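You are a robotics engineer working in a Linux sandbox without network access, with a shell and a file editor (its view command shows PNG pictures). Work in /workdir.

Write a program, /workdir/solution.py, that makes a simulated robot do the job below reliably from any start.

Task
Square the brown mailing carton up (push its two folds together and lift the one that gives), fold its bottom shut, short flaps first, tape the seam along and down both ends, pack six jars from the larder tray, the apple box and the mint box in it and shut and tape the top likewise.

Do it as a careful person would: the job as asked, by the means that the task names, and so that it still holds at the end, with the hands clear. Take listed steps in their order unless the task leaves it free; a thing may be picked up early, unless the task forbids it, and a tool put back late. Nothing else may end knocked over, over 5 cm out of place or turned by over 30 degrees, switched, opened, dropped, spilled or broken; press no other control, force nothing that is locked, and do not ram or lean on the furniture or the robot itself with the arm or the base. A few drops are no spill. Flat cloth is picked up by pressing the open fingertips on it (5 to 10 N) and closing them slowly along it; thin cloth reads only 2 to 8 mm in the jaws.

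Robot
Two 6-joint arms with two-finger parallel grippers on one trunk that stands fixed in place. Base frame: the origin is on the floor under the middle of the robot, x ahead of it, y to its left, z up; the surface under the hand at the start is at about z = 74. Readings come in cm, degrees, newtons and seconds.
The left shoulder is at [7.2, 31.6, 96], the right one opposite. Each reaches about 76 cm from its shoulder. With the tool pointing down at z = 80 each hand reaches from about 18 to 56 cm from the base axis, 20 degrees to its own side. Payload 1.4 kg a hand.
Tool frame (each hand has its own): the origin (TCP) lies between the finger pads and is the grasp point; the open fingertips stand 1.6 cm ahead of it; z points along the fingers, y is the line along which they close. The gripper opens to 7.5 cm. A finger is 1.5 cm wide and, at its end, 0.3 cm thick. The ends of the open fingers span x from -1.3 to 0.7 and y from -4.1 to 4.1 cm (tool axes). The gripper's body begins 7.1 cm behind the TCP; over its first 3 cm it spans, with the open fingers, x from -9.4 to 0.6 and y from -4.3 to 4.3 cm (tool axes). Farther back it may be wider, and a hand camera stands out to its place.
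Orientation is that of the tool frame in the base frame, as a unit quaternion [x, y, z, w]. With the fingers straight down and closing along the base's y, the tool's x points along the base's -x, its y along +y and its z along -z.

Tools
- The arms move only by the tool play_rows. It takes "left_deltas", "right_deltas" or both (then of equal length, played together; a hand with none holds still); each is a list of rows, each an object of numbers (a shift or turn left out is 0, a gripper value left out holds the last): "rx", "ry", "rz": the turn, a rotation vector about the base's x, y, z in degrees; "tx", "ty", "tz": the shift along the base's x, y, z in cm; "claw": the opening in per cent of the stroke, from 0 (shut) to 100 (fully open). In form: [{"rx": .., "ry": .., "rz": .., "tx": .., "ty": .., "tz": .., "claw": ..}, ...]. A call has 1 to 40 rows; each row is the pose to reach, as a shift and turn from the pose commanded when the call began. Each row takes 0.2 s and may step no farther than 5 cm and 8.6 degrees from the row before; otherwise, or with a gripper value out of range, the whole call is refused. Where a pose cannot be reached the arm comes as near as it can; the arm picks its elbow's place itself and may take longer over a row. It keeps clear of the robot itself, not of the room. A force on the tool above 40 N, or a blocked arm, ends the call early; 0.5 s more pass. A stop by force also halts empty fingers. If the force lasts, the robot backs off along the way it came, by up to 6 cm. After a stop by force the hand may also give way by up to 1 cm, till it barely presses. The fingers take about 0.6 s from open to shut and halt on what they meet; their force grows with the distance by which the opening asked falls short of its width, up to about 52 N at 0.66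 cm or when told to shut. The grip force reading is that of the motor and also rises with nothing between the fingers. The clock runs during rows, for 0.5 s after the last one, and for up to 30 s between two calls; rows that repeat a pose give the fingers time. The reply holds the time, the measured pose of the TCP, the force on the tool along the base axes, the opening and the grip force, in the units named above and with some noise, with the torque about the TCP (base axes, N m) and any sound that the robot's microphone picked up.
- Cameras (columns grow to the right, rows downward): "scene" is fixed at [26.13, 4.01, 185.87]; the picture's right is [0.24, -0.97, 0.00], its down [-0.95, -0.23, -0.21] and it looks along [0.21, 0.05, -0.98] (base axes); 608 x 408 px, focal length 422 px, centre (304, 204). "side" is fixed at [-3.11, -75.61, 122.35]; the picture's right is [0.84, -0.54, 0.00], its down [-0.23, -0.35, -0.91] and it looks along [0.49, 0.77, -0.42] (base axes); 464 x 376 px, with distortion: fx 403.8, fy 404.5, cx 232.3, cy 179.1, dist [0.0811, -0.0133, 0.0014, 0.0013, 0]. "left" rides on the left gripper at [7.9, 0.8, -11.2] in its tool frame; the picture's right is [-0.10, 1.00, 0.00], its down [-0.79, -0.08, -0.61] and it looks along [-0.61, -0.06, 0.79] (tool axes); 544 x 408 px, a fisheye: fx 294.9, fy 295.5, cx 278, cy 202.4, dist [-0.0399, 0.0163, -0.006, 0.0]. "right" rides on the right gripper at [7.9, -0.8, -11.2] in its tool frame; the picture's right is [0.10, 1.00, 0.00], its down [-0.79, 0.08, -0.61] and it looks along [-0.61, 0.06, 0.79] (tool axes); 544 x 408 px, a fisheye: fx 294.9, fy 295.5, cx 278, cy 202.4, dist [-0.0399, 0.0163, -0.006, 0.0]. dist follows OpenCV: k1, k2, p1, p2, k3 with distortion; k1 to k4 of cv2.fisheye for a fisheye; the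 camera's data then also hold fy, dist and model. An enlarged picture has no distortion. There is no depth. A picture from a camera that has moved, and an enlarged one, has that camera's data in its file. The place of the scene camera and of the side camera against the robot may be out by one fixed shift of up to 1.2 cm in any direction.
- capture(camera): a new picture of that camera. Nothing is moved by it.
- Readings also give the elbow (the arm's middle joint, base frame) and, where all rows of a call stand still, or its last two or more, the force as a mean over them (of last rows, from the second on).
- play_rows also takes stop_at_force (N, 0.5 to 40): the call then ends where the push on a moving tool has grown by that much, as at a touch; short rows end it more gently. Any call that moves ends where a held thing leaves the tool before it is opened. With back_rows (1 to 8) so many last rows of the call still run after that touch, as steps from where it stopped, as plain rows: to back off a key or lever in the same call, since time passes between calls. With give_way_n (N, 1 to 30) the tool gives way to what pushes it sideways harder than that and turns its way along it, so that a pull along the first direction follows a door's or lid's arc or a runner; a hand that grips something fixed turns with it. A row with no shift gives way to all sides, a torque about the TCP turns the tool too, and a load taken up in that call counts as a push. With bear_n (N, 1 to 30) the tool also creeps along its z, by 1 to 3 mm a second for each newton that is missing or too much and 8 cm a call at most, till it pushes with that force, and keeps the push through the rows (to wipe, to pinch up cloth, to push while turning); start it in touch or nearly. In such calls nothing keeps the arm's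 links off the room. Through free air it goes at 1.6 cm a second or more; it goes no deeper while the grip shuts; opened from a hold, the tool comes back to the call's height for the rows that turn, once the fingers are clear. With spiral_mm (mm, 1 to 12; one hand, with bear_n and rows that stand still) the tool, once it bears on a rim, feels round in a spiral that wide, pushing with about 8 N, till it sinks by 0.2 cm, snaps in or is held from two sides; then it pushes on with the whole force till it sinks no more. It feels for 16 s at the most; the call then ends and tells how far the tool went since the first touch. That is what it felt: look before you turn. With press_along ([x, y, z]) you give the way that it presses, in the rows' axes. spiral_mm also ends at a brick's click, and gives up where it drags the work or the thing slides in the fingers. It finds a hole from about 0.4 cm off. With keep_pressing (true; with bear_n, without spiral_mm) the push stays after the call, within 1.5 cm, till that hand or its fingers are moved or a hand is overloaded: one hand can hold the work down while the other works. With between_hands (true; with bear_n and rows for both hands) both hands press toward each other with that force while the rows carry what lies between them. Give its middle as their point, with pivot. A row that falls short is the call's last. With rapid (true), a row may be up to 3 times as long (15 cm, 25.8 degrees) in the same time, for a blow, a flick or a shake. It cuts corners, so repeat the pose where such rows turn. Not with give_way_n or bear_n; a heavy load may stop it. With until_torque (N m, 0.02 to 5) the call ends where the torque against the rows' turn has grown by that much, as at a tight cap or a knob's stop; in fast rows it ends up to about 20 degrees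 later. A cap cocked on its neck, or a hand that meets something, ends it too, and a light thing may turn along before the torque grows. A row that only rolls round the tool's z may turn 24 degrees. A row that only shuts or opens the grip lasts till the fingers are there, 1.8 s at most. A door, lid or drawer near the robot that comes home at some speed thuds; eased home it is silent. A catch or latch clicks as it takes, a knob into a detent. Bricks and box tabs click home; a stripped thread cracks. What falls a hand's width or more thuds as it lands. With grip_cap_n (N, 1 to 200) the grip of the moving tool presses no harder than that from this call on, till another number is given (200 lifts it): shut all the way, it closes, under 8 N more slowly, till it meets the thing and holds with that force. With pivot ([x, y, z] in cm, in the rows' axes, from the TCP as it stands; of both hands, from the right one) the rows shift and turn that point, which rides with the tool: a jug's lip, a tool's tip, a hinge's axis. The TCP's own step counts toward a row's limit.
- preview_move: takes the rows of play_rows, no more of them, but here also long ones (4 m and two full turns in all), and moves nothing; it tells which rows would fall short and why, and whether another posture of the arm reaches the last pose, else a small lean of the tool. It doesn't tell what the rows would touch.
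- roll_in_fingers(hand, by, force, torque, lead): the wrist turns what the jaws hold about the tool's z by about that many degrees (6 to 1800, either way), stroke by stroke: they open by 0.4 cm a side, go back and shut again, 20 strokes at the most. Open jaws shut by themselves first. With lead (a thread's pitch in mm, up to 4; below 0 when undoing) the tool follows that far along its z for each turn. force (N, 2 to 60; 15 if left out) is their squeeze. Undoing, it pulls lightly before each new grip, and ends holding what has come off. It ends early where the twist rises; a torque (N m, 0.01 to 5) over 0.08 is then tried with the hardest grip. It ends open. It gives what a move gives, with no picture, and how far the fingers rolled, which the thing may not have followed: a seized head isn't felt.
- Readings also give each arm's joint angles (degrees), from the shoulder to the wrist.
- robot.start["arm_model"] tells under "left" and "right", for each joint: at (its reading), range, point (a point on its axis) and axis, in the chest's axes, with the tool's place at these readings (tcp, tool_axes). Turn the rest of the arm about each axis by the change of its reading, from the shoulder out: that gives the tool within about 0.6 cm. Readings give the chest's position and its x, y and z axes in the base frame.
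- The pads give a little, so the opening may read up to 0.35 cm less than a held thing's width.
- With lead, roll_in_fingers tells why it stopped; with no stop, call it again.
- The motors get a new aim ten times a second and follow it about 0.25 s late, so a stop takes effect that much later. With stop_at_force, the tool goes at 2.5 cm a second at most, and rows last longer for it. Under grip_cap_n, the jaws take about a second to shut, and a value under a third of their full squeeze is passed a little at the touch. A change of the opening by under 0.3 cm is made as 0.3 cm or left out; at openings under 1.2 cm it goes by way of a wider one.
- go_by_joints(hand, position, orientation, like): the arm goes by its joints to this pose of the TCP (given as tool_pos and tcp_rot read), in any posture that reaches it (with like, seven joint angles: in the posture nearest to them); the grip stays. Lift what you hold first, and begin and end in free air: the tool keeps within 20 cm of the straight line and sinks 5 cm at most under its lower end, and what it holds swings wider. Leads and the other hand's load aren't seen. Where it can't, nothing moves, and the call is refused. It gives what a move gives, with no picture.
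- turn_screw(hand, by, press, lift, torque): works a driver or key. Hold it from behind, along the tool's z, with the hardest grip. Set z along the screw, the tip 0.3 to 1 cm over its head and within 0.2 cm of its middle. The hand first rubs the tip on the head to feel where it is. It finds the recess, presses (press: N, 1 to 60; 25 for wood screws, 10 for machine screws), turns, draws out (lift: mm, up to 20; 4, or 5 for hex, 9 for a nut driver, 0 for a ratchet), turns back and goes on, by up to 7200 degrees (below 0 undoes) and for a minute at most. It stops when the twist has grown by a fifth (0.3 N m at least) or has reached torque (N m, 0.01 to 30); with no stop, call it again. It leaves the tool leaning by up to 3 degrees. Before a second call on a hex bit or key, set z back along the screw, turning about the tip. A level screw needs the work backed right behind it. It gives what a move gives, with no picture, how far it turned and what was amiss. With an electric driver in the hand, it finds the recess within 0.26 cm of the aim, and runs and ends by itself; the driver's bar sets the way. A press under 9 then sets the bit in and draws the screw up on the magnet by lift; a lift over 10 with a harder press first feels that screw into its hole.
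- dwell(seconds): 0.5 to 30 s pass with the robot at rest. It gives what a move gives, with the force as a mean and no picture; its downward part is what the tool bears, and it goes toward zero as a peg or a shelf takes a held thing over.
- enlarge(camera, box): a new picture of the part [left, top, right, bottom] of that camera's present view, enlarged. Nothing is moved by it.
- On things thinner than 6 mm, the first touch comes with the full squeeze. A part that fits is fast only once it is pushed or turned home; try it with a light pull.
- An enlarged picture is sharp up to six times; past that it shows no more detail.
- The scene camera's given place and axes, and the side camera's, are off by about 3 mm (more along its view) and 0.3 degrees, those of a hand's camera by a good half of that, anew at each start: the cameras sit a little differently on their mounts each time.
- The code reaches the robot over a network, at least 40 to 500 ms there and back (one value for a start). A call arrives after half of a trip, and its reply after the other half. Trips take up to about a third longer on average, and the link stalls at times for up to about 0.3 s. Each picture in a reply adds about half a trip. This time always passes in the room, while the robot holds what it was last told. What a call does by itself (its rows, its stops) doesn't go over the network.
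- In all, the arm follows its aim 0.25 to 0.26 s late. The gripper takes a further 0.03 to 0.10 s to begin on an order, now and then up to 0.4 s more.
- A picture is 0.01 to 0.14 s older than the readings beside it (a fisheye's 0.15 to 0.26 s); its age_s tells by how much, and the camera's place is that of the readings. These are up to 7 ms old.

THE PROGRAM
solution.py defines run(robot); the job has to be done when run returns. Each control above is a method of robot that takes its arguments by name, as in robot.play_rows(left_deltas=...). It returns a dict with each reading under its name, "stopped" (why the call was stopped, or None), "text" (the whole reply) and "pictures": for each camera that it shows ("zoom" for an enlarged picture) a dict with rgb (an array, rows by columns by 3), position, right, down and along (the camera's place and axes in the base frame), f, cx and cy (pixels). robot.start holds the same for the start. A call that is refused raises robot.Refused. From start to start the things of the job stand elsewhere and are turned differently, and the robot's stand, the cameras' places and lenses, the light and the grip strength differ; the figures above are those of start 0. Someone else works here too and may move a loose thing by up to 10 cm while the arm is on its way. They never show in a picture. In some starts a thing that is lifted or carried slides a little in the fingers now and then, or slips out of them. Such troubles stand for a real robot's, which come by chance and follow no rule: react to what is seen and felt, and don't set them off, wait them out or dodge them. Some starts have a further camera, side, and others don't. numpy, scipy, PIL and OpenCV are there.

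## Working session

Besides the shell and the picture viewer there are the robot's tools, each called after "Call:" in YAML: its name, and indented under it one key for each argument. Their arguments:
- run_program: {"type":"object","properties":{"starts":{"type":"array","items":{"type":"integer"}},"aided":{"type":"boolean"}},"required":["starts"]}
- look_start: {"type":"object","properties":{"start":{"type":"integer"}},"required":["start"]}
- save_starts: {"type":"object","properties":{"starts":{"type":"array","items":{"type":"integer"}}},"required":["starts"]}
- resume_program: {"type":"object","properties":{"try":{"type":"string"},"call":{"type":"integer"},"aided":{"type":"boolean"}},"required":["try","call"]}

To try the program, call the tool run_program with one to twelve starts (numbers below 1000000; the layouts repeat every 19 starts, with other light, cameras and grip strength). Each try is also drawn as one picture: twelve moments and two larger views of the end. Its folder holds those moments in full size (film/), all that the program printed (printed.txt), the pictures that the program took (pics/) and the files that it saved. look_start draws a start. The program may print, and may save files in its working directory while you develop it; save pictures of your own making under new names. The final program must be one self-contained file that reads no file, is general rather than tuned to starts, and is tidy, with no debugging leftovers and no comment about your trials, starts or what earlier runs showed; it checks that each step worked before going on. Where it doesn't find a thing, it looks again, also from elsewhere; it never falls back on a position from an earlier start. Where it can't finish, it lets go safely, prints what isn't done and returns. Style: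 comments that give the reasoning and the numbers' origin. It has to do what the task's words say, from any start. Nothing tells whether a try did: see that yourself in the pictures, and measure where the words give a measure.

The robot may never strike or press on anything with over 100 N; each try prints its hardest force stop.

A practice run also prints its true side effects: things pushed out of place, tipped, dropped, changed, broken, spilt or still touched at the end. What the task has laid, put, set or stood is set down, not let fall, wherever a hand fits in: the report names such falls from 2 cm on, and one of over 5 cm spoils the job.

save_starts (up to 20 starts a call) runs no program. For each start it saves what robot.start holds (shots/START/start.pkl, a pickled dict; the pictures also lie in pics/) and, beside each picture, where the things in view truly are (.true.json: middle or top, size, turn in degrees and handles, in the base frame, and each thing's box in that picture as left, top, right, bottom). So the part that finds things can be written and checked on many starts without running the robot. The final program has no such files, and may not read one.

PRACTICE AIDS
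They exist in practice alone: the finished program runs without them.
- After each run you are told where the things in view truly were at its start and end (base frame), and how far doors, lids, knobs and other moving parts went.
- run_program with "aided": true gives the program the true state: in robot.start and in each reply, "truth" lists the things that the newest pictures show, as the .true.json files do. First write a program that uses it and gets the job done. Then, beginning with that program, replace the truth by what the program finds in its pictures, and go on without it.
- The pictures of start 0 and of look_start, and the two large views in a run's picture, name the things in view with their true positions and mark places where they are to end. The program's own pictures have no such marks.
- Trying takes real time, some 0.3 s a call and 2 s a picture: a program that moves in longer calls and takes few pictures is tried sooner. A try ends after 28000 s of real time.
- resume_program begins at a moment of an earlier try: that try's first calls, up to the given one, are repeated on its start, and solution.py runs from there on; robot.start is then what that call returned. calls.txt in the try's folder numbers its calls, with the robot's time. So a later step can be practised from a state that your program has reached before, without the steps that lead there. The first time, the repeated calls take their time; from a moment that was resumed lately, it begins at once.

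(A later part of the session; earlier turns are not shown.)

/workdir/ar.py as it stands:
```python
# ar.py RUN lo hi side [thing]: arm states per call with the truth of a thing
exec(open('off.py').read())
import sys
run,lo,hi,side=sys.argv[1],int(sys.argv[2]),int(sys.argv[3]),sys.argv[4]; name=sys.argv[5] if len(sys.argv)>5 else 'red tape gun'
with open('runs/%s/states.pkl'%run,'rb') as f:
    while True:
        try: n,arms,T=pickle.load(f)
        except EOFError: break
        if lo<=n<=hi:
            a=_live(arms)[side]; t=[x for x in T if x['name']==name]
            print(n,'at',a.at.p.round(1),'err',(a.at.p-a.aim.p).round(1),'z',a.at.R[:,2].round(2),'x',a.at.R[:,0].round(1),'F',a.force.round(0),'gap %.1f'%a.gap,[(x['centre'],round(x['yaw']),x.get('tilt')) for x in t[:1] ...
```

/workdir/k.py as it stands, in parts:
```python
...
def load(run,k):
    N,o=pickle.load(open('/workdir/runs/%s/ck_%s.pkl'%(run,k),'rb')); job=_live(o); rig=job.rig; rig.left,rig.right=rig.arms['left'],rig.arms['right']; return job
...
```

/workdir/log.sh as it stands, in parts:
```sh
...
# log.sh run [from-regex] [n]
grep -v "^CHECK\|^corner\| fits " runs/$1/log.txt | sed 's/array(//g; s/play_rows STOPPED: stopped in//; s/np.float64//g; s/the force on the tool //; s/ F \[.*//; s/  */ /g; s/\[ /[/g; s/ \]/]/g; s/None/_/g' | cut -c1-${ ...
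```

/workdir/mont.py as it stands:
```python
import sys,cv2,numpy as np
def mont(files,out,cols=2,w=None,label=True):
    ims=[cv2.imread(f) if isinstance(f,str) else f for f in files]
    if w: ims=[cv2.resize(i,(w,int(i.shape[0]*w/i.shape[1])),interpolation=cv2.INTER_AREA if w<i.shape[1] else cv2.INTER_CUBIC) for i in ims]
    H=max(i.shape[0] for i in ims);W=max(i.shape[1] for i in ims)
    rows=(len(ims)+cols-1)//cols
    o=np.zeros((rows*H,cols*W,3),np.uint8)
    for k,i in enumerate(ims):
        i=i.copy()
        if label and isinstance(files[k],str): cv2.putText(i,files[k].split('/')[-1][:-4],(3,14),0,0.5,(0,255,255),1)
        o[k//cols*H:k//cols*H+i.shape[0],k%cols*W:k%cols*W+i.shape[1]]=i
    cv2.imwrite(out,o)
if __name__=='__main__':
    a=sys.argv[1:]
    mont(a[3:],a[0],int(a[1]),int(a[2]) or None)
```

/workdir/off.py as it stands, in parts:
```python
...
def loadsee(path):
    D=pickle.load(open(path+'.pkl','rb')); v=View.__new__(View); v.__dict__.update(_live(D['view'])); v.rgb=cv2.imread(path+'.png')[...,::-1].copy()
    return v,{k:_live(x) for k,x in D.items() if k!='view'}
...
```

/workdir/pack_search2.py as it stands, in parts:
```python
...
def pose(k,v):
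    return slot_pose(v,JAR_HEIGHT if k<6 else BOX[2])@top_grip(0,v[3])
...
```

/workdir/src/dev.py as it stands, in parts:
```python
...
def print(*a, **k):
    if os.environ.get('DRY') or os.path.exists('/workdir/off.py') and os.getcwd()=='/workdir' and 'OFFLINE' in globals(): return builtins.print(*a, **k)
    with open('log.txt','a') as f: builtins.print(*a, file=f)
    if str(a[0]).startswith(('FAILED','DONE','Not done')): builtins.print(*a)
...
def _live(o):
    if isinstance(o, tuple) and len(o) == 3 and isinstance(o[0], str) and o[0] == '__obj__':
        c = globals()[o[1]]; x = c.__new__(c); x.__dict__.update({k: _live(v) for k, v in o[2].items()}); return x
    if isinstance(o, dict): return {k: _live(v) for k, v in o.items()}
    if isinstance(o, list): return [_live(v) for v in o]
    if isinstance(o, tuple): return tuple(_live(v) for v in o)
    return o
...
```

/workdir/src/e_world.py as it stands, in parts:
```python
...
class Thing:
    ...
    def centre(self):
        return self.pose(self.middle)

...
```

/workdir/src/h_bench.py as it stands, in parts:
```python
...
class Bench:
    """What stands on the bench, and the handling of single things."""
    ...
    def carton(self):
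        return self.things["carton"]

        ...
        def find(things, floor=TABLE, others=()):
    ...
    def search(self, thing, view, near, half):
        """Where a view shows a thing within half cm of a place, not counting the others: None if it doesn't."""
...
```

```bash
cd /workdir && sed -n 212,360p src/h_bench.py | sed -n 34,150p; grep -n "def sightings" -B22 -A34 src/c_things.py | sed -n 1,90p
```

```text
    def make_way(self, side):
        """Takes the other hand aside, unless it holds something down."""
        other = SIDES[side == "left"]
        if not self.rig.arms[other].push.any():
            self.rig.travel(other, READY[other])

    def shift(self, thing, goals):
        """Moves a thing to one of these poses and tells so; or else to a place where it can be gripped anew to get there."""
        def best_move(poses):
            return best(((pose, hold) for pose in poses for hold in now), lambda m: itertools.chain(
                self.reach(m[1][0], thing, m[1][1], m[0]), self.reach(m[1][0], thing, m[1][1])), 1.2)

        now = list(self.usable(thing, thing.pose))
        move, margin = best_move(goals)
        direct = margin > 0.5
        if now and not direct:
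            last = list({h: 0 for goal in goals[::1 + len(goals) // 12] for h in self.usable(thing, goal)})
            move, margin = best_move(p for p in self.free_places(thing, thing.rests[:2]) if any(self.usable(thing, p, last)))
        self.note("shift", thing.name, len(now), direct, margin, move and (move[1][0], move[0](thing.middle).round(1), move[0].R[2].round(1)))
        if margin <= 0.5:
            raise Failed("the %s is out of reach" % thing.name)
        pose, (side, grip) = move
        self.make_way(side)
        if self.take(side, thing, [grip]) is None:
            return False
        self.put(side, pose)
        return direct

    def bring(self, thing, goal):
        if change(thing.pose, goal) > 2 and not any(self.shift(thing, [goal]) for _ in range(4)):
            raise Failed("the %s cannot be brought to its place" % thing.name)

    def fetch(self, side, thing, grips):
        """Lifts a thing by one of these grips; if it lies on its side or too far off, it is first set down anew."""
        for _ in range(4):
            grip = thing.rest is thing.rests[0] and self.take(side, thing, grips)
            if grip:
                return grip
            goals = (p for p in self.free_places(thing, thing.rests[:1]) if self.handiest(side, thing, grips, p)[1] > 0.9)
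            self.shift(thing, list(itertools.islice(goals, 200)))
        raise Failed("the %s is out of reach" % thing.name)

    # ---- righting a fallen tape gun

    def drag(self, gun):
        """Rubber fingertips on the roll hold better than the gun does on the bench: draws it to where it can be gripped."""
        def room(shift):
            poses = [gun.pose.shifted(t * shift) for t in (0.4, 0.7, 1)]
            yield from self.margins(Work([], [gun.shape(p) for p in poses], poses[-1](np.array([HUB, gun.middle]))), (gun.name, "bench"))
            # Failing that, it is drawn toward the middle of the arms' reach.
            yield 2 if any(self.usable(gun, gun.pose.shifted(0.8 * shift), holds)) else 1 - abs((gun.centre + shift)[0] - 40) / 40

        def margins(hold):
            side, first = hold
            yield from self.margins(Work([(side, first.shifted(d), 0) for d in (0 * EZ, shift, 4 * EZ)], [], []), (gun.name,))
            yield 2 * gun.distance(arm_and_hand(side, first.shifted(2 * EZ), 0))

        rig, holds = self.rig, list(itertools.product(SIDES, gun.grips()))
        shift, spare = best((d * level(h) for d in (6, 10, 14, 18) for h in range(0, 360, 15)), room)
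        top = gun.pose(HUB) + (GUN_Z * abs(gun.pose.R[2, 2]) + ROLL_RADIUS * np.linalg.norm(gun.pose.R[2, :2])) * EZ
        (side, first), margin = best(((side, tip_at(top, down(toward + roll, lean, toward))) for lean in range(0, 61, 10)
                                      for side in SIDES for toward in range(-90, 91, 30) for roll in (0, 45, -45, 90, -90)), margins)
        self.note("drag", side, top, shift, first.R[:, 2], margin)
        if margin < 0.5 or spare < -1:
            raise Failed("the tape gun is out of reach")
        self.make_way(side)
        rig.travel(side, first.shifted(4 * EZ), 0)
        rig.move(**{side: first.shifted(2 * EZ)}, step=1)
        first = first.shifted((rig.feel({side: first.shifted(0.8 * EZ)}, most=2.3).get(side, -2) + 0.8) * EZ)
        rig.move(**{side: first}, push=-7 * EZ, rows=2)
        rig.move(**{side: first.shifted(shift)}, push=6 * unit(shift) - 7 * EZ, step=1)
        rig.move(**{side: first.shifted(shift + 5 * EZ)}, push=0)
        gun.pose = gun.pose.shifted(shift)

    def right_gun(self, gun):
        """Brings the gun to lie on its plate within reach. Set down at up to 50 degrees from that, it goes over by itself;
        from its hub it gets there by way of its roll."""
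        def roomy(pose):
            return any(all(m > 2 for m in self.reach(side, gun, grip, pose)) for side in SIDES for grip in (HANDLE_GRIPS[0], TAPE_GRIP))

        for _ in range(7):
            handy = any(self.usable(gun, gun.pose))
            self.note("right gun", gun.pose(HUB), gun.pose.R[2], handy)
            if handy and gun.rest is gun.rests[0]:
                return
            if handy:
                flat = list(filter(roomy, self.free_places(gun, gun.rests[:1], 60)))
                angles = (0, 22, 36, 50, 90) if gun.pose.R[2, 2] < -0.4 else (0, 22, 36, 50)
                self.shift(gun, [tilted(pose, angle) for angle in angles for pose in flat])
            else:
                self.drag(gun)
            gun.fallen = True
            self.refind(gun)
        raise Failed("the tape gun cannot be laid on its plate")

    def withdraw(self, side):
        """Frees a hand and takes it clear. What it still holds is set down; what it has lost is noted as fallen."""
        rig, arm = self.rig, self.rig.arms[side]
        arm.contact = TIP
        if side in self.in_hand and arm.jaws and not arm.lost_load():
            thing, grip = self.in_hand[side]
            thing.pose = arm.at @ grip.inv()
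            rig.move(**{side: arm.aim.shifted(2 * EZ)}, push=0, step=1)
            pose, margin = best(self.free_places(thing, thing.rests), lambda p: self.reach(side, thing, grip, p), 1.2)
            self.put(side, pose if margin > 0.4 else thing.home, anyhow=True)
        elif side in self.in_hand:
            thing, grip = self.in_hand.pop(side)
            self.things[thing.name], thing.fallen = thing, True
            thing.pose = place(*(arm.at @ grip.inv()).p[:2], 0) @ thing.rests[0].pose
        pinching = arm.gap > 0.15 and arm.claw < 1
        arm.carry()
        if pinching or arm.adrift or arm.push.any():
            rig.move(**{side: arm.aim}, claw=claw_for(arm.gap + 1.2) if pinching else None, push=0, rows=3, grip_cap_n=200)
            rig.move(**{side: eased(side, arm.aim.shifted(2.5 * EZ), room=2)}, step=1)
        rig.travel(side, READY[side])
128-        filled[np.linalg.norm(pts - pts[k], axis=-1) < max(2 * radius, 3.5)] = 0
129-    return found
130-
131-
132-class Rest:
133-    """One way in which a thing can rest, by its axes and the height of its middle, and what it then looks like.
134-
135-    parts are (weight, colours, solids); the first one's colours fill a disc of the given radius round the point blob.
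136-    It looks the same after a turn by period degrees (0 if it is round), and is believed from the score least on.
137-    """
138-
139-    def __init__(self, R, middle, height, parts, blob, radius, period, least):
140-        self.pose, self.middle, self.parts, self.blob = tip_at(height * EZ, R, middle), middle, parts, vec(*blob)
141-        self.radius, self.period, self.least = radius, period, least
142-
143-    def guesses(self, point, eye):
144-        if not self.period:
145-            return [tip_at(point, self.pose.R, self.blob)]
146-        # A blob may also be of a side, which shows nearer to the camera.
147-        away = unit(vec(*(point - eye)[:2], 0)) * self.pose(self.blob)[2]
148-        return [tip_at(point + d * away, rot(EZ, yaw) @ self.pose.R, self.blob) for d in (0, 0.2, 0.4) for yaw in range(0, self.period, 8)]
149-
150:    def sightings(self, view, near, half, floor=TABLE, others=(), last=()):
151-        """(score, pose) wherever a view shows such a thing within half cm of a place, other things aside; the best first.
152-        At a pose where it was last seen, less of it has to show."""
153-        shown = uncovered(view, others)
154-        images = [colour_image(view, colours, near) * shown for _, colours, _ in self.parts]
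155-
156-        def score(reach, pose):
157-            return sum(w * outline_score(view, image, solids, pose, reach) for (w, _, solids), image in zip(self.parts, images))
158-
159-        wide, fine, freedoms = functools.partial(score, 1.0), functools.partial(score, 0.35), 3 if self.period else 2
160-        guesses = [g for point in blobs(view, images[0], floor + self.pose(self.blob)[2], near, half, self.radius)
161-                   for g in sorted(self.guesses(point, view.pose.p), key=wide)[-3:]]
162-        fits, kept = [climb(fine, climb(wide, g, 0.7, freedoms)[0], 0.25, freedoms)[::-1] for g in [*guesses, *last]], []
163-        for found, pose in sorted(fits, key=lambda f: -f[0]):
164-            least = self.least * (0.7 if any(change(pose, p) < 2 for p in last) else 1)
165-            if found > least and all(np.linalg.norm(pose(self.middle) - p(self.middle)) > 3 for _, p in kept):
166-                kept.append((found, pose))
167-        return kept
168-
169-
170-LYING_FLAT = math.cos(math.radians(20))
171-ON_ROLL = [rot(EY, pitch) @ rot(EX, -90) for pitch in (-20.6, 49.3)]     # with the handle's end down, and with the roller down
172-
173-
174-class Askew:
175-    """Any way for the gun to rest other than on its plate: on its roll, on its hub, or leaning on something."""
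176-    COLOURS = ("grey", "red", "gold")
177-    CORNERS = np.vstack([solid for _, solid in GUN_PARTS])
178-    period = 360
179-
180-    def __init__(self, R):
181-        self.pose = Pose((0, 0, -(self.CORNERS @ R[2]).min()), R)
182-
183-    def borne_out(self, view, images, pose):
184-        """Draws the parts over each other: the area (square cm) that has the right colour, less that which has not."""
185-        parts = GUN_PARTS if pose.inv()(view.pose.p)[2] > 0 else GUN_PARTS[::-1]
186-        hulls = [cv2.convexHull(np.clip(view.pixel(pose(solid)), 0, images.shape[1::-1]).round().astype(np.int32)) for _, solid in parts]
187-        left, top, width, height = cv2.boundingRect(np.vstack(hulls))
188-        seen = images[top:top + height, left:left + width]
189-        drawn = np.zeros((height, width, 3), np.float32)
190-        for (colour, _), hull in zip(parts, hulls):
191-            cv2.fillConvexPoly(drawn, hull - (left, top), [float(c == colour) for c in self.COLOURS])
192-        return np.vdot(seen, drawn[:seen.shape[0], :seen.shape[1]]) / cm_in_pixels(view, pose(HUB)) ** 2
193-
194:    def sightings(self, view, near, half, floor=TABLE, others=(), last=()):
195-        """As for a Rest. One picture tells no height, so the lowest corner is taken to touch the floor."""
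196-        shown = uncovered(view, others)
197-        likes = np.dstack([likeness(view, colour) for colour in self.COLOURS]) * shown[..., None]
198-        # The plate may mirror the wood, and glare on the tape looks grey: neither counts much against a pose.
199-        grey, red, gold = np.moveaxis(likes, -1, 0)
200-        images = np.float32(np.dstack([0.8 * grey - 0.1, 2 * red - 1, 2 * np.maximum(gold, 0.25 * grey) - 1]) * shown[..., None])
201-
202-        def landed(point, R):
203-            """The gun with its hub seen at this point."""
204-            sight = point - view.pose.p
205-            return tip_at(point + sight / sight[2] * (floor - ((self.CORNERS - HUB) @ R[2]).min() - point[2]), R, HUB)
206-
207-        def score(pose):
208-            """Even where it leans on something, its hub is hardly higher than on its roll."""
209-            return self.borne_out(view, images, pose) - 6 * max(pose(HUB)[2] - floor - ROLL_RADIUS - 1, 0)
210-
211-        def fitted(pose):
212-            def moved(v):
213-                return landed(pose(HUB) + vec(*v[:2], 0), from_rotvec(8 * v[2:]) @ pose.R)
214-            found = optimize.minimize(lambda v: -score(moved(v)), np.zeros(5), method="Nelder-Mead",
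215-                                      options=dict(initial_simplex=np.eye(6, 5, -1), xatol=0.08, fatol=0.2))
216-            return moved(found.x)
217-
```

```bash
cd /workdir && cat > pk.py <<'EOF'
exec(open('off.py').read())
import sys,glob,re
Bench.note=lambda *a:None; Bench.search=_search
for d in sorted(sum([glob.glob('runs/%s_*'%r) for r in sys.argv[1:]],[])):
    try: L=open(d+'/log.txt').read(); n,j=pickle.load(open(d+'/ck_15.pkl','rb'))
    except: continue
    job=_live(j); m=re.search(r'===== 16.*?\[(\d+)\] \d+s C U',L,re.S)
    if not m: continue
    v,D=loadsee(d+'/see%03d'%int(m[1])); job.things['carton']=D['fit']; o=[]
    if not hasattr(v,'wood'): v.wood=job.rig.wood['scene']
    for name,p in job.packed.items(): job.things[name].pose=job.carton.pose@p
    for name,p in job.packed.items():
        t=job.things[name]; f=job.search(t,v,t.centre,5)
        o.append('None' if f is None else '%.1f'%np.linalg.norm(f.p-t.pose.p))
    print(d[5:],m[1],o)
EOF
OMP_NUM_THREADS=1 python3 pk.py 065 073
```

```text
065_start43 397 ['0.3', 'None', '0.3', '0.4', 'None', 'None', '2.8', 'None']
065_start58 434 ['None', 'None', 'None', '0.7', 'None', '0.2', 'None', '0.2']
065_start60 459 ['0.5', 'None', '0.2', '0.2', '0.5', '0.5', '2.2', 'None']
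065_start65 358 ['None', 'None', '0.2', 'None', '0.4', 'None', 'None', 'None']
065_start66 440 ['None', 'None', 'None', '0.2', 'None', '0.8', '0.6', 'None']
065_start68 379 ['0.4', '0.3', '0.4', '0.4', '0.6', '0.6', '1.4', 'None']
073_start200 410 ['0.5', '0.6', '1.0', '1.0', '1.1', '0.6', '1.1', 'None']
073_start201 395 ['0.3', '0.7', '1.2', '0.4', '0.2', '0.4', '3.6', 'None']
073_start202 371 ['0.5', '0.7', '0.3', '0.1', '0.8', '0.7', '2.7', '0.4']
073_start203 374 ['0.6', '0.6', '0.2', '0.4', 'None', '0.8', '1.7', '0.4']
073_start205 422 ['0.5', '0.7', '0.0', '0.2', '0.6', '0.5', '4.6', 'None']
073_start206 358 ['0.3', '0.6', '0.4', '0.7', '0.5', 'None', '0.1', '2.2']
073_start207 379 ['0.2', '0.4', '0.1', '0.1', '0.8', '0.6', '3.5', 'None']
```

```bash
cd /workdir && cat > pk2.py <<'EOF'
exec(open('off.py').read())
import sys,glob,re
FITS=[]
Bench.note=lambda s,*a:FITS.append(a); Bench.search=_search
for d in sorted(sum([glob.glob('runs/%s_*'%r) for r in sys.argv[1:]],[])):
    try: L=open(d+'/log.txt').read(); n,j=pickle.load(open(d+'/ck_7.pkl','rb'))
    except: continue
    job=_live(j)
    for m in re.finditer(r'\[(\d+)\] \d+s packed (.*) None',L):
        v,D=loadsee(d+'/find%03d'%int(m[1])); job.things=D['things']; t=job.things[m[2]]
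        least=t.rests[0].least; t.rests[0].least=0.05; FITS.clear(); f=job.search(t,v,t.centre,5); a=FITS[-1]; t.rests[0].least=least
        t.fallen=True; f=job.search(t,v,t.centre,7)
        print(d[5:],m[1],m[2],t.centre.round(1),a[2][:2],'fallen:',FITS[-1][2][:2],f and f.R[2].round(1))
EOF
OMP_NUM_THREADS=1 python3 pk2.py 065 073; python3 mont.py v.png 3 500 $(for d in runs/065_start4[23] runs/065_start58 runs/065_start68 runs/073_start201; do grep "packed.*None" $d/log.txt | sed "s|\[\([0-9]*\)\].*|$d/find\1.png|"; done) $(grep -m2 "packed jar" runs/073_start202/log.txt | tail -1| sed "s|\[\([0-9]*\)\].*|runs/073_start202/find\1.png|")
```

```text
065_start42 251 jar 5 [35.   3.7 78. ] [(0.21, [35.2, 3.5, 78.0])] fallen: [] None
065_start43 394 mint box [ 41.7 -10.4  78.4] [(0.19, [42.6, -8.1, 78.4])] fallen: [] None
065_start58 284 jar 3 [34.4  4.1 78.1] [(0.15, [36.4, 3.4, 78.1])] fallen: [] None
065_start60 292 jar 2 [33.9  4.5 78.1] [(0.26, [34.0, 4.0, 78.1])] fallen: [] None
065_start66 277 jar 1 [37.6  6.5 78.1] [(0.24, [44.3, 8.2, 78.0]), (0.22, [40.1, 6.1, 78.0])] fallen: [] None
065_start68 376 mint box [42.9 -7.9 78.4] [(0.14, [42.8, -8.1, 78.4])] fallen: [] None
073_start201 392 mint box [42.  -8.1 78.4] [(0.18, [41.9, -8.0, 78.4])] fallen: [] None
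```

View /workdir/v.png

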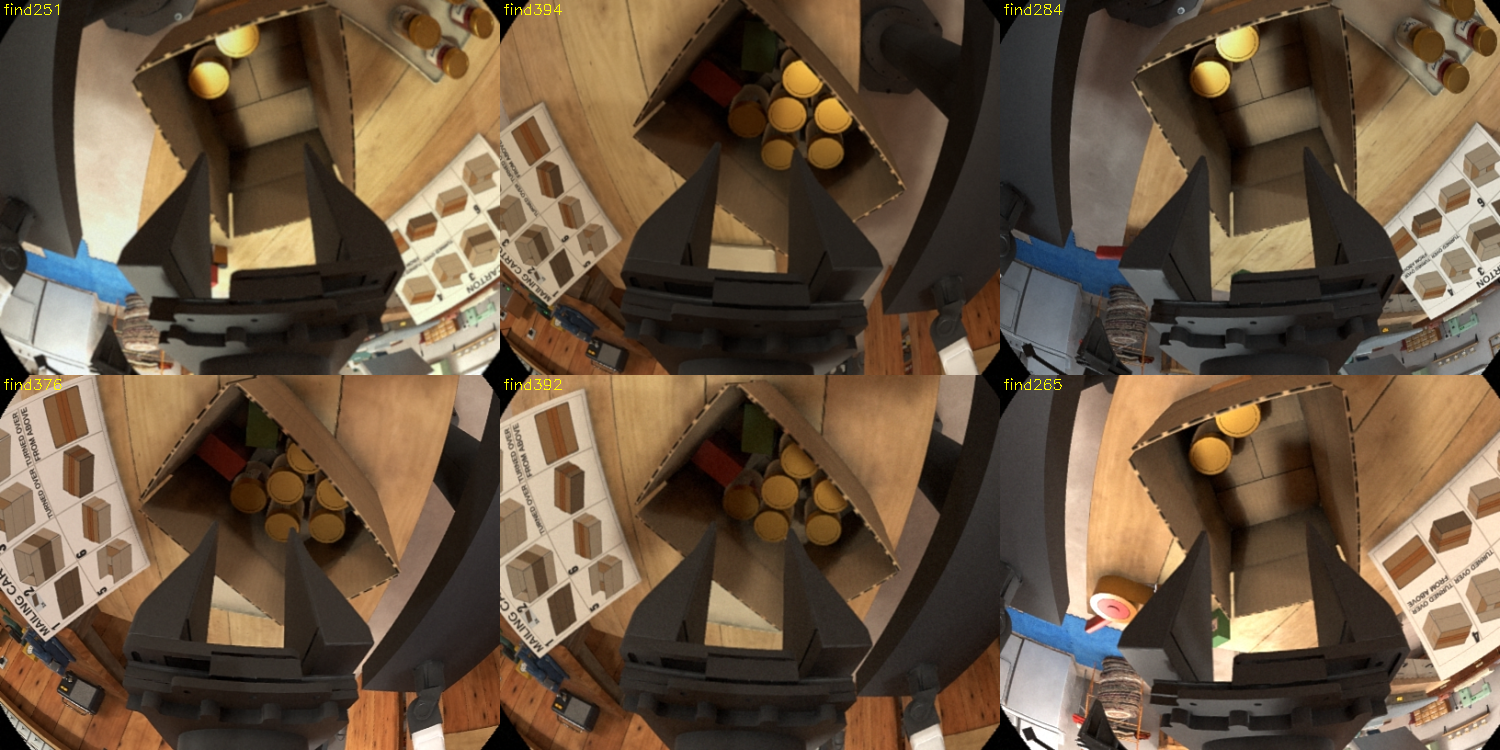

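```bash
cd /workdir && cat > wall.py <<'EOF'
import glob,re,numpy as np
for d in sorted(glob.glob('runs/06[4-6]_*')+glob.glob('runs/073_*')):
    L=open(d+'/log.txt').read()
    for part in re.split(r' hub ',L)[1:]:
        R=[(eval(m[1]),np.array(m[2].split(),float)) for m in re.finditer(r'roller (\([^)]*\)) \[([^]]*)\]',part)]
        g=lambda f:next((m for s,m in R if f(s)),None)
        a,b,c,e,n=g(lambda s:s[0]==-12.55 and s[1]<-2),g(lambda s:s==(-10.2,1.2)),g(lambda s:s==(12.55,-1.3)),g(lambda s:s==(12.55,-3.4)),g(lambda s:s==(-13.55,-4.5) or s==(-13.55,-5))
        if b is None: continue
        top='T' if L.find(part)>L.find('===== 17')>0 else 'B'
        print(d[5:],top,'free %5.2f wall %5.2f lid %5.2f'%(n[0],a[0],b[0]),'near',None if e is None else (c[0],e[0]))
EOF
python3 wall.py | sed 's/np.float64//g' | sort -k2,2 -s
```

```text
064_start41 B free  0.22 wall -0.55 lid  0.25 near ((-0.03), (-0.08))
064_start58 B free -0.03 wall -0.39 lid -0.34 near ((0.64), (0.6))
064_start65 B free  0.04 wall -0.22 lid -0.01 near ((0.66), (0.63))
064_start66 B free -0.16 wall -0.75 lid -0.25 near ((0.38), (0.38))
065_start42 B free -0.28 wall -0.69 lid  0.06 near ((0.49), (0.42))
065_start43 B free -0.21 wall -0.47 lid -0.23 near ((0.62), (0.59))
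065_start58 B free  0.08 wall -0.26 lid  0.00 near ((0.96), (0.99))
065_start60 B free  0.21 wall -0.54 lid -0.41 near ((0.43), (0.37))
065_start65 B free -0.43 wall -0.47 lid -0.42 near ((0.46), (0.43))
065_start66 B free -0.25 wall -1.35 lid -0.17 near ((0.59), (0.52))
065_start68 B free -0.06 wall -0.73 lid -0.18 near ((0.57), (0.6))
066_start61 B free -0.05 wall -0.47 lid -0.10 near ((0.5), (0.55))
073_start200 B free -0.20 wall -0.97 lid -0.53 near ((0.36), (0.42))
073_start201 B free  0.10 wall -0.40 lid -0.18 near ((0.65), (0.61))
073_start202 B free  0.13 wall -0.33 lid -0.15 near ((0.42), (0.42))
073_start203 B free -0.10 wall -0.42 lid -0.28 near ((0.75), (0.76))
073_start204 B free  0.18 wall -1.16 lid  1.28 near None
073_start205 B free  0.16 wall -0.37 lid -0.45 near ((0.78), (0.78))
073_start206 B free  0.10 wall -0.68 lid -0.40 near ((0.81), (0.83))
073_start207 B free -0.02 wall -0.59 lid -0.14 near ((0.4), (0.35))
064_start41 T free  0.16 wall -0.38 lid -0.19 near ((0.26), (0.32))
065_start58 T free  0.07 wall -0.22 lid  0.12 near ((0.11), (-0.0))
065_start60 T free  0.25 wall -0.33 lid -0.08 near ((0.11), (0.19))
065_start65 T free  0.05 wall -0.14 lid -0.07 near ((0.22), (0.23))
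065_start66 T free -0.10 wall -0.59 lid -0.15 near ((0.02), (-0.04))
065_start68 T free  0.02 wall -0.55 lid -0.18 near ((0.52), (0.51))
073_start200 T free -0.25 wall -0.62 lid  0.25 near None
073_start200 T free  0.04 wall -0.59 lid  0.02 near ((0.06), (0.07))
073_start201 T free -0.27 wall -0.50 lid -0.26 near ((0.36), (0.39))
073_start202 T free -0.16 wall -0.39 lid -0.06 near None
073_start202 T free -0.13 wall -0.35 lid -0.14 near ((0.14), (0.14))
073_start203 T free -0.11 wall -0.49 lid -0.06 near ((-0.06), (-0.14))
073_start205 T free  0.23 wall -0.14 lid  0.28 near ((0.19), (0.21))
073_start206 T free -0.04 wall -0.52 lid -0.30 near ((0.15), (0.12))
073_start207 T free -0.17 wall -0.58 lid -0.16 near None
073_start207 T free -0.20 wall -0.70 lid -0.12 near ((-0.36), (-0.38))
```

```bash
cd /workdir && OMP_NUM_THREADS=1 python3 ar.py 073_start207 488 497 right; sed -n 488,497p runs/073_start207/calls.txt; OMP_NUM_THREADS=1 python3 ar.py 073_start207 443 449 right;  sed -n 1,286p src/b_robot.py
```

```text
488 at [26.9 15.9 97.4] err [0.1 0.1 0.2] z [0.75 0.66 0.  ] x [ 0.3 -0.4 -0.9] F [-1. -1. -5.] gap 2.2 []
489 at [ 47.6  -7.9 110.9] err [ 0.1 -0.1  0.4] z [0.76 0.65 0.01] x [ 0.  0. -1.] F [-2. -0. -5.] gap 2.2 []
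490 at [ 33.1 -47.3  83.3] err [-0.1  0.1  0.1] z [ 0.  0. -1.] x [0.5 0.9 0. ] F [-2.  3. -4.] gap 2.2 []
491 at [ 33.1 -47.3  77.1] err [-0.1  0.1  0.1] z [ 0.  0. -1.] x [0.5 0.9 0. ] F [-0.  2. -3.] gap 2.2 []
492 at [ 33.2 -47.6  76.3] err [ 0.  -0.2  0.4] z [-0.   -0.01 -1.  ] x [ 0.5  0.9 -0. ] F [-0. -1. 11.] gap 2.2 []
493 at [ 33.1 -47.5  76.3] err [-0.1 -0.1  0.4] z [-0.01  0.   -1.  ] x [ 0.5  0.9 -0. ] F [-1.  1.  1.] gap 3.4 []
494 at [ 33.  -47.4  76.3] err [-0.1  0.1 -0. ] z [-0.01  0.   -1.  ] x [ 0.5  0.9 -0. ] F [-1.  0.  3.] gap 4.2 []
495 at [ 33.  -47.4  78.5] err [-0.1  0.  -0.2] z [-0.01  0.   -1.  ] x [ 0.5  0.9 -0. ] F [ 1.  0. -1.] gap 4.2 []
496 at [ 27.  -42.   99.7] err [ 0.  -0.  -0.3] z [ 0.25 -0.09 -0.96] x [-0.9  0.3 -0.3] F [ 0. -0.  0.] gap 4.2 []
497 at [ 27.1 -42.1  99.8] err [ 0.1 -0.1 -0.2] z [ 0.25 -0.09 -0.96] x [-0.9  0.3 -0.3] F [-1.  1. -1.] gap 4.2 []
488 1141.7 s play_rows
489 1146.5 s play_rows
490 1153.1 s play_rows
491 1156.7 s play_rows
492 1158.4 s play_rows
493 1159.6 s play_rows
494 1161.2 s play_rows
495 1162.7 s play_rows
496 1166.8 s play_rows
497 1168.3 s play_rows
443 at [ 49.8 -11.6 109.8] err [0.1 0.1 0.5] z [0.72 0.7  0.01] x [ 0.  0. -1.] F [ 1.  0. -5.] gap 2.2 []
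444 at [ 46.9  -8.7 110.7] err [0.1 0.1 0.6] z [0.72 0.7  0.01] x [ 0.  0. -1.] F [ 3.  1. -4.] gap 2.2 []
445 at [ 33.2 -47.3  83.3] err [0.  0.1 0.1] z [ 0.  0. -1.] x [0.5 0.9 0. ] F [-1.  1. -3.] gap 2.2 []
446 at [ 33.2 -47.4  77.3] err [-0.   0.   0.3] z [ 0.  0. -1.] x [0.5 0.9 0. ] F [-0. -2. -3.] gap 2.2 []
447 at [ 33.2 -47.7  76.3] err [-0.  -0.3  0.4] z [-0.   -0.02 -1.  ] x [ 0.5  0.9 -0. ] F [-1. -1.  8.] gap 2.2 []
448 at [ 33.4 -47.6  76.3] err [ 0.2 -0.2  0.4] z [ 0.01 -0.01 -1.  ] x [ 0.5  0.9 -0. ] F [ 0. -1.  6.] gap 4.2 []
449 at [ 33.2 -47.4  78.9] err [-0. -0.  0.] z [-0.  0. -1.] x [ 0.5  0.9 -0. ] F [ 0. -1. -0.] gap 4.2 []


# -------------------------------------------------------------------- motion

class ArmModel:
    """Where a tool truly is at given joint readings.

    Its 14 numbers: six joint offsets, the shift and the tilt of the arm's foot, and the shift of the camera on its mount.
    """
    USUAL = np.r_[0, 0.4, np.zeros(8), -0.9, np.zeros(3)]
    SPREAD = np.r_[0.4, 0.4, 0.5, 2.5, 2.0, 2.5, 1.5, 1.5, 0.4, 0.3, 0.3, 0.18, 0.18, 0.18]
    SOFT = vec(0.19, 0.19, 0.22, 5.4, 5.6, 6.0)         # degrees that a motor lags its aim for each N m
    GIVE = vec(0.04, 0.025, 0.07, 0.34, 0.51, 0.5)      # degrees that a joint yields behind its motor for each N m
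    WEIGHTS = (11.8, 9.8, 6.9, 8.8)                     # N: upper arm, forearm, wrist, hand

    def __init__(self, side, numbers=None):
        self.side = side
        self.numbers = self.USUAL.copy() if numbers is None else numbers
        foot, tilt = vec(6, 30 * hand_sign(side), 92), from_rotvec([*self.numbers[9:11], 0])
        self.foot = Pose(foot - tilt @ foot + self.numbers[6:9], tilt)
        self.mount = Pose(self.numbers[11:14])

    def torques(self, q, forces=()):
        """Joint torques (N m) of the arm's own weight, and of outside forces given as (point on the tool, force)."""
        shoulder, elbow, pitch, centre, tool = arm_frames(self.side, q)
        s = hand_sign(self.side)
        across = level(90 - s * q[0])
        origins = np.array([vec(6, 30 * s, 0), shoulder, elbow, pitch, centre, centre])
        axes = np.array([-s * EZ, across, across, across, s * np.cross(unit(centre - pitch), across), -s * tool.R[:, 2]])

        def of(point, force):
            return np.sum(np.cross(point - origins, force) * axes, 1) / 100

        middles = [(shoulder + elbow) / 2, (elbow + pitch) / 2, (pitch + centre) / 2, centre + 7 * tool.R[:, 2]]
        own = sum(of(p, -w * EZ) * (np.arange(6) <= k + 1) for k, (p, w) in enumerate(zip(middles, self.WEIGHTS)))
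        return own, sum((of(tool(p), f) for p, f in forces), np.zeros(6))

    def true_pose(self, q, read, lag=0.0):
        """The motors' lag behind their aim tells the outside torques, and so how far the joints yield to them."""
        bent = q + self.numbers[:6] + self.GIVE * (self.torques(q)[0] - lag / self.SOFT)
        return self.foot @ arm_frames(self.side, bent)[-1] @ arm_frames(self.side, q)[-1].inv() @ read

    def joints_for(self, pose, forces=()):
        """The motors' aim that brings the tool to a true pose against outside forces."""
        q = solve_arm(self.side, self.foot.inv() @ pose)[0]
        own, outside = self.torques(q, forces)
        return q - self.numbers[:6] - self.GIVE * (own + outside) - self.SOFT * outside


class Arm:
    """One arm: aim and at are true poses, told and read are the same in the motors' terms.

    It bears a load (point on the tool, weight) and pushes with a force at its contact point.
    """

    def __init__(self, side, reply):
        self.side, self.model, self.told = side, ArmModel(side), None
        self.contact, self.push, self.adrift = TIP, np.zeros(3), False
        self.carry()
        self.take(reply)
        self.aim, self.claw = self.at, 100.0

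    def carry(self, balls=np.zeros((0, 4)), point=np.zeros(3), weight=0.0, jaws=0.0):
        self.held, self.load, self.jaws = balls, (point, weight), jaws

    def lost_load(self):
        """Fingers that lose their load close further, or halt with no force."""
        return self.jaws > 0 and (self.gap < 0.8 * self.jaws - 0.1 or self.grip < 3)

    def shape(self, pose=None, claw=None):
        """The arm, the hand and what it holds as balls."""
        pose = pose or self.aim
        claw = 100 * self.gap / STROKE if self.jaws else self.claw if claw is None else claw
        return np.vstack([arm_and_hand(self.side, pose, claw), placed(pose, self.held)])

    def take(self, reply):
        s = self.side
        self.q = np.delete(np.array(reply[s + "_joint angles"], float), 2)
        self.read = Pose(reply[s + "_tool_pos"], Rotation.from_quat(reply[s + "_tcp_rot"]).as_matrix())
        self.told = self.told or self.read
        self.lag = solve_arm(s, self.told)[0] - solve_arm(s, self.read)[0]
        self.at = self.model.true_pose(self.q, self.read, self.lag)
        self.force = np.array(reply[s + "_ft_force"], float)
        self.gap = float(reply[s + "_finger_gap"])
        self.grip = float(reply[s + "_finger_force"])

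    def catch_up(self):
        """A stop leaves the motors' aim unknown by some millimetres; in free air they lag it only by the load."""
        self.lag = -self.model.SOFT * self.model.torques(self.q, [(self.load[0], -self.load[1] * EZ)])[1]
        self.told = arm_frames(self.side, solve_arm(self.side, self.read)[0] + self.lag)[-1]
        self.at, self.adrift = self.model.true_pose(self.q, self.read, self.lag), False

    def refit(self, model):
        """Takes up a new model; the arm stays where it is."""
        self.model = model
        self.aim = self.at = model.true_pose(self.q, self.read, self.lag)

    def joints_for(self, pose, push):
        return self.model.joints_for(pose, [(self.load[0], -self.load[1] * EZ), (self.contact, -push)])

    def command(self, pose, push):
        return arm_frames(self.side, np.clip(self.joints_for(pose, push), LIMITS[:, 0] + 0.5, LIMITS[:, 1] - 0.5))[-1]

    def room(self, pose, push=np.zeros(3)):
        """Degrees to the nearest joint limit at this true pose."""
        q = self.joints_for(pose, push)
        return min(solve_arm(self.side, self.model.foot.inv() @ pose)[1], np.min(q - LIMITS[:, 0]), np.min(LIMITS[:, 1] - q))


class Rig:
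    """The robot, driven by true poses in the scene camera's frame."""

    def __init__(self, robot):
        self.robot = robot
        self.arms = {s: Arm(s, robot.start) for s in SIDES}
        self.left, self.right = self.arms["left"], self.arms["right"]
        self.obstacles = {"bench": Block(Pose((50, 0, TABLE - 20)), (200, 300, 40)),
                          "stand": Block(Pose((0, 0, 80)), (32, 86, 8))}
        self.scene_drop, self.wood, self.heard = 0.0, {}, ""
        self.scene = View(robot.start["pictures"]["scene"])

    def call(self, name, **args):
        try:
            reply = getattr(self.robot, name)(**args)
        except self.robot.Refused as refusal:
            for arm in self.arms.values():
                arm.told, arm.aim, arm.adrift = arm.read, arm.at, True
            raise Failed("a call was refused: %s" % refusal)
        if "left_tool_pos" in reply:
            for arm in self.arms.values():
                if reply["stopped"]:
                    arm.told, arm.adrift = None, True
                arm.take(reply)
        self.heard += " ".join(re.findall(r"heard:(.*)", reply.get("text", "")))
        return reply

    def play(self, tracks, **options):
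        """Plays equally long lists of (pose, claw, push), one a hand; tells whether they ended at a touch that was asked for.

        A flap that slides between the fingers is reported as a lost thing too; the rows then go on.
        """
        sides = list(tracks)
        todo = list(zip(*tracks.values()))
        if any(self.arms[s].room(tracks[s][-1][0]) < -25 for s in sides):
            raise Failed("the work is out of reach")
        while todo:
            # Any stop takes the push off both hands, so the idle one is told its place again.
            for side, arm in self.arms.items():
                if side not in sides and arm.push.any() and arm.told is arm.read:
                    sides, todo = sides + [side], [e + ((arm.aim, arm.claw, arm.push),) for e in todo]
            last, rows = [self.arms[s].told for s in sides], []
            for i, entries in enumerate(todo):
                told = [self.arms[s].command(pose, push) for s, (pose, _, push) in zip(sides, entries)]
                # Pushes and loads lengthen the motors' steps: split those that pass a row's limits.
                n = math.ceil(max(max(d / 4.9, a / 8.5, 0.01) for d, a in (p.gap(t) for p, t in zip(last, told))))
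                if rows and len(rows) + n > 40:
                    break
                rows += [([p.toward(t, (k + 1) / n) for p, t in zip(last, told)], i) for k in range(n)]
                last = told
            args, done = dict(options), rows[-1][1]
            for k, side in enumerate(sides):
                arm = self.arms[side]
                deltas = [np.r_[t[k].p - arm.told.p, rotvec(t[k].R @ arm.told.R.T), todo[i][k][1]] for t, i in rows]
                args[side + "_deltas"] = [dict(zip(("tx", "ty", "tz", "rx", "ry", "rz", "claw"), map(float, d))) for d in deltas]
                arm.told, (arm.aim, arm.claw, arm.push) = last[k], todo[done][k]
            stopped = self.call("play_rows", **args)["stopped"]
            lost = [side for side, arm in self.arms.items() if arm.lost_load()]
            if stopped and "left the tool" in stopped and not lost:
                row = re.search(r"row (\d+)", stopped)
                done = rows[min(int(row.group(1)), len(rows)) - 1][1] if row else 0
                todo = todo[done + 1:] or (todo[-1:] if len(todo) > 1 else [])
            elif stopped or lost:
                pressing = any(arm.push.any() for arm in self.arms.values())
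                for arm in self.arms.values():
                    arm.aim, arm.push = arm.at, np.zeros(3)
                if lost:
                    self.arms[lost[0]].carry()
                    raise Failed("a thing slipped out of the %s hand" % lost[0])
                if pressing or "stop_at_force" not in options:
                    raise Failed("an arm ran into something")
                return True
            else:
                todo = todo[done + 1:]
        return False

    def move(self, left=None, right=None, claw=None, push=None, step=3.0, turn=7.0, rows=1, hold=0, **options):
        """Straight moves through a pose or a list of poses; two hands pass their n-th poses together.

        claw and push are one value or one for each side; a push grows over the first leg.
        """
        goals = {s: g if isinstance(g, list) else [g] for s, g in zip(SIDES, (left, right)) if g is not None}
        legs = max(len(g) for g in goals.values())
        claws, pushes = ({s: v.get(s) if isinstance(v, dict) else v for s in goals} for v in (claw, push))
        tracks = {s: [] for s in goals}
        last = {s: self.arms[s].aim for s in goals}
        for k in range(legs):
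            nxt = {s: g[min(k, len(g) - 1)] for s, g in goals.items()}
            gaps = [last[s].gap(nxt[s]) for s in goals]
            n = max(rows, math.ceil(max(max(d / step, a / turn) for d, a in gaps)))
            for s in goals:
                arm = self.arms[s]
                c = arm.claw if claws[s] is None else claws[s]
                f = arm.push if pushes[s] is None else pushes[s] * np.ones(3)
                tracks[s] += [(last[s].toward(nxt[s], t), c, f + (arm.push - f) * (1 - t) * (k == 0))
                              for t in np.arange(1, n + 1) / n]
            last = nxt
        for track in tracks.values():
            track += track[-1:] * hold
        return self.play(tracks, **options)

    def clearance(self, side, pose, claw=None, ignore=()):
        """How far an arm at this pose would be from the nearest thing, the other arm included."""
        balls = self.arms[side].shape(pose, claw)
        other = Balls(self.arms["right" if side == "left" else "left"].shape())
        return min(o.distance(balls) for name, o in [*self.obstacles.items(), ("arm", other)] if name not in ignore)

    def travel(self, side, goal, claw=None, margin=2.5):
        """Brings a hand to a pose through free air, rising or drawing back at either end as far as is needed."""
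        arm = self.arms[side]
        start, claw = arm.aim, arm.claw if claw is None else claw
        if start is goal and claw == arm.claw and not arm.adrift:
            return
        wide = max(claw, arm.claw)
        ends = [(p, self.clearance(side, p, wide)) for p in (start, goal)]

        def ways_out(p):
            raised = [eased(side, p.shifted(h * EZ)) for h in (4, 9, 15, 22)]
            return [p] + [r for r in raised + [p.shifted(-d * p.R[:, 2]) for d in (5, 10)] if solve_arm(side, r)[1] > 2]

        @functools.lru_cache(None)
        def spare(a, b):
            # Near its ends a path cannot keep more distance than the ends themselves do.
            return min(self.clearance(side, p, wide) + 0.2 - min(margin, *(c + 0.2 * p.gap(e)[0] for e, c in ends))
                       for p in glide(side, a, b))

        high = eased(side, Pose((30, 38 * hand_sign(side), 104), down(0, 20)))
        routes = [[start, *[p for p in vias if p not in (None, start, goal)], goal]
                  for vias in itertools.product(ways_out(start), (None, high), ways_out(goal))]
        routes.sort(key=lambda r: sum(a.gap(b)[0] for a, b in zip(r, r[1:])))
        route = next((r for r in routes if all(spare(a, b) >= 0 for a, b in zip(r, r[1:]))), None)
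        if route is None:
            route = max(routes, key=lambda r: min(spare(a, b) for a, b in zip(r, r[1:])))
            if min(spare(a, b) for a, b in zip(route, route[1:])) < 0.5 - margin:
                raise Failed("the %s arm has no free way" % side)
        path = [p for a, b in zip(route, route[1:]) for p in glide(side, a, b)]
        self.play({side: [(p, claw, np.zeros(3)) for p in path + path[-1:]]})
        if arm.adrift:
            arm.catch_up()

    def feel(self, poses, way=-EZ, most=1.5):
        """Feels for a surface that the hands should meet at these poses; tells how much sooner each one met it."""
        found = {}
        for depth in np.arange(0.2, most, 0.3):
            self.move(**{s: p.shifted(depth * way) for s, p in poses.items() if s not in found}, step=0.5)
            for side, pose in poses.items():
                arm = self.arms[side]
                if side not in found and -arm.force @ way > 6:    # friction alone reads up to 4 N
                    found[side] = (pose(arm.contact) - arm.at(arm.contact)) @ way
            if len(found) == len(poses):
                break
        return found

    def _placed(self, camera, picture):
        view = View(picture)
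        view.wood = self.wood.get(camera)
        if camera in SIDES:
            arm = self.arms[camera]
            view.pose = arm.at @ arm.model.mount @ arm.read.inv() @ view.pose
        elif camera == "scene":
            view.pose = view.pose.shifted(-self.scene_drop * EZ)
        return view

    def look(self, camera="scene"):
        return self._placed(camera, self.call("capture", camera=camera)["pictures"][camera])

    def zoom(self, camera, box):
        reply = self.call("enlarge", camera=camera, box=[int(round(b)) for b in box])
        return self._placed(camera, reply["pictures"]["zoom"])

    def close_up(self, point, half):
        """An enlarged scene picture that shows at least half cm round the point."""
        size = vec(*self.scene.rgb.shape[1::-1])
        reach = half * self.scene.f[0] / ((point - self.scene.pose.p) @ self.scene.pose.R[:, 2])
        reach = size * min(reach / size[1], 0.5)
        middle = np.clip(self.scene.pixel(point), reach, size - reach)
        return self.zoom("scene", [*(middle - reach), *(middle + reach)])
```

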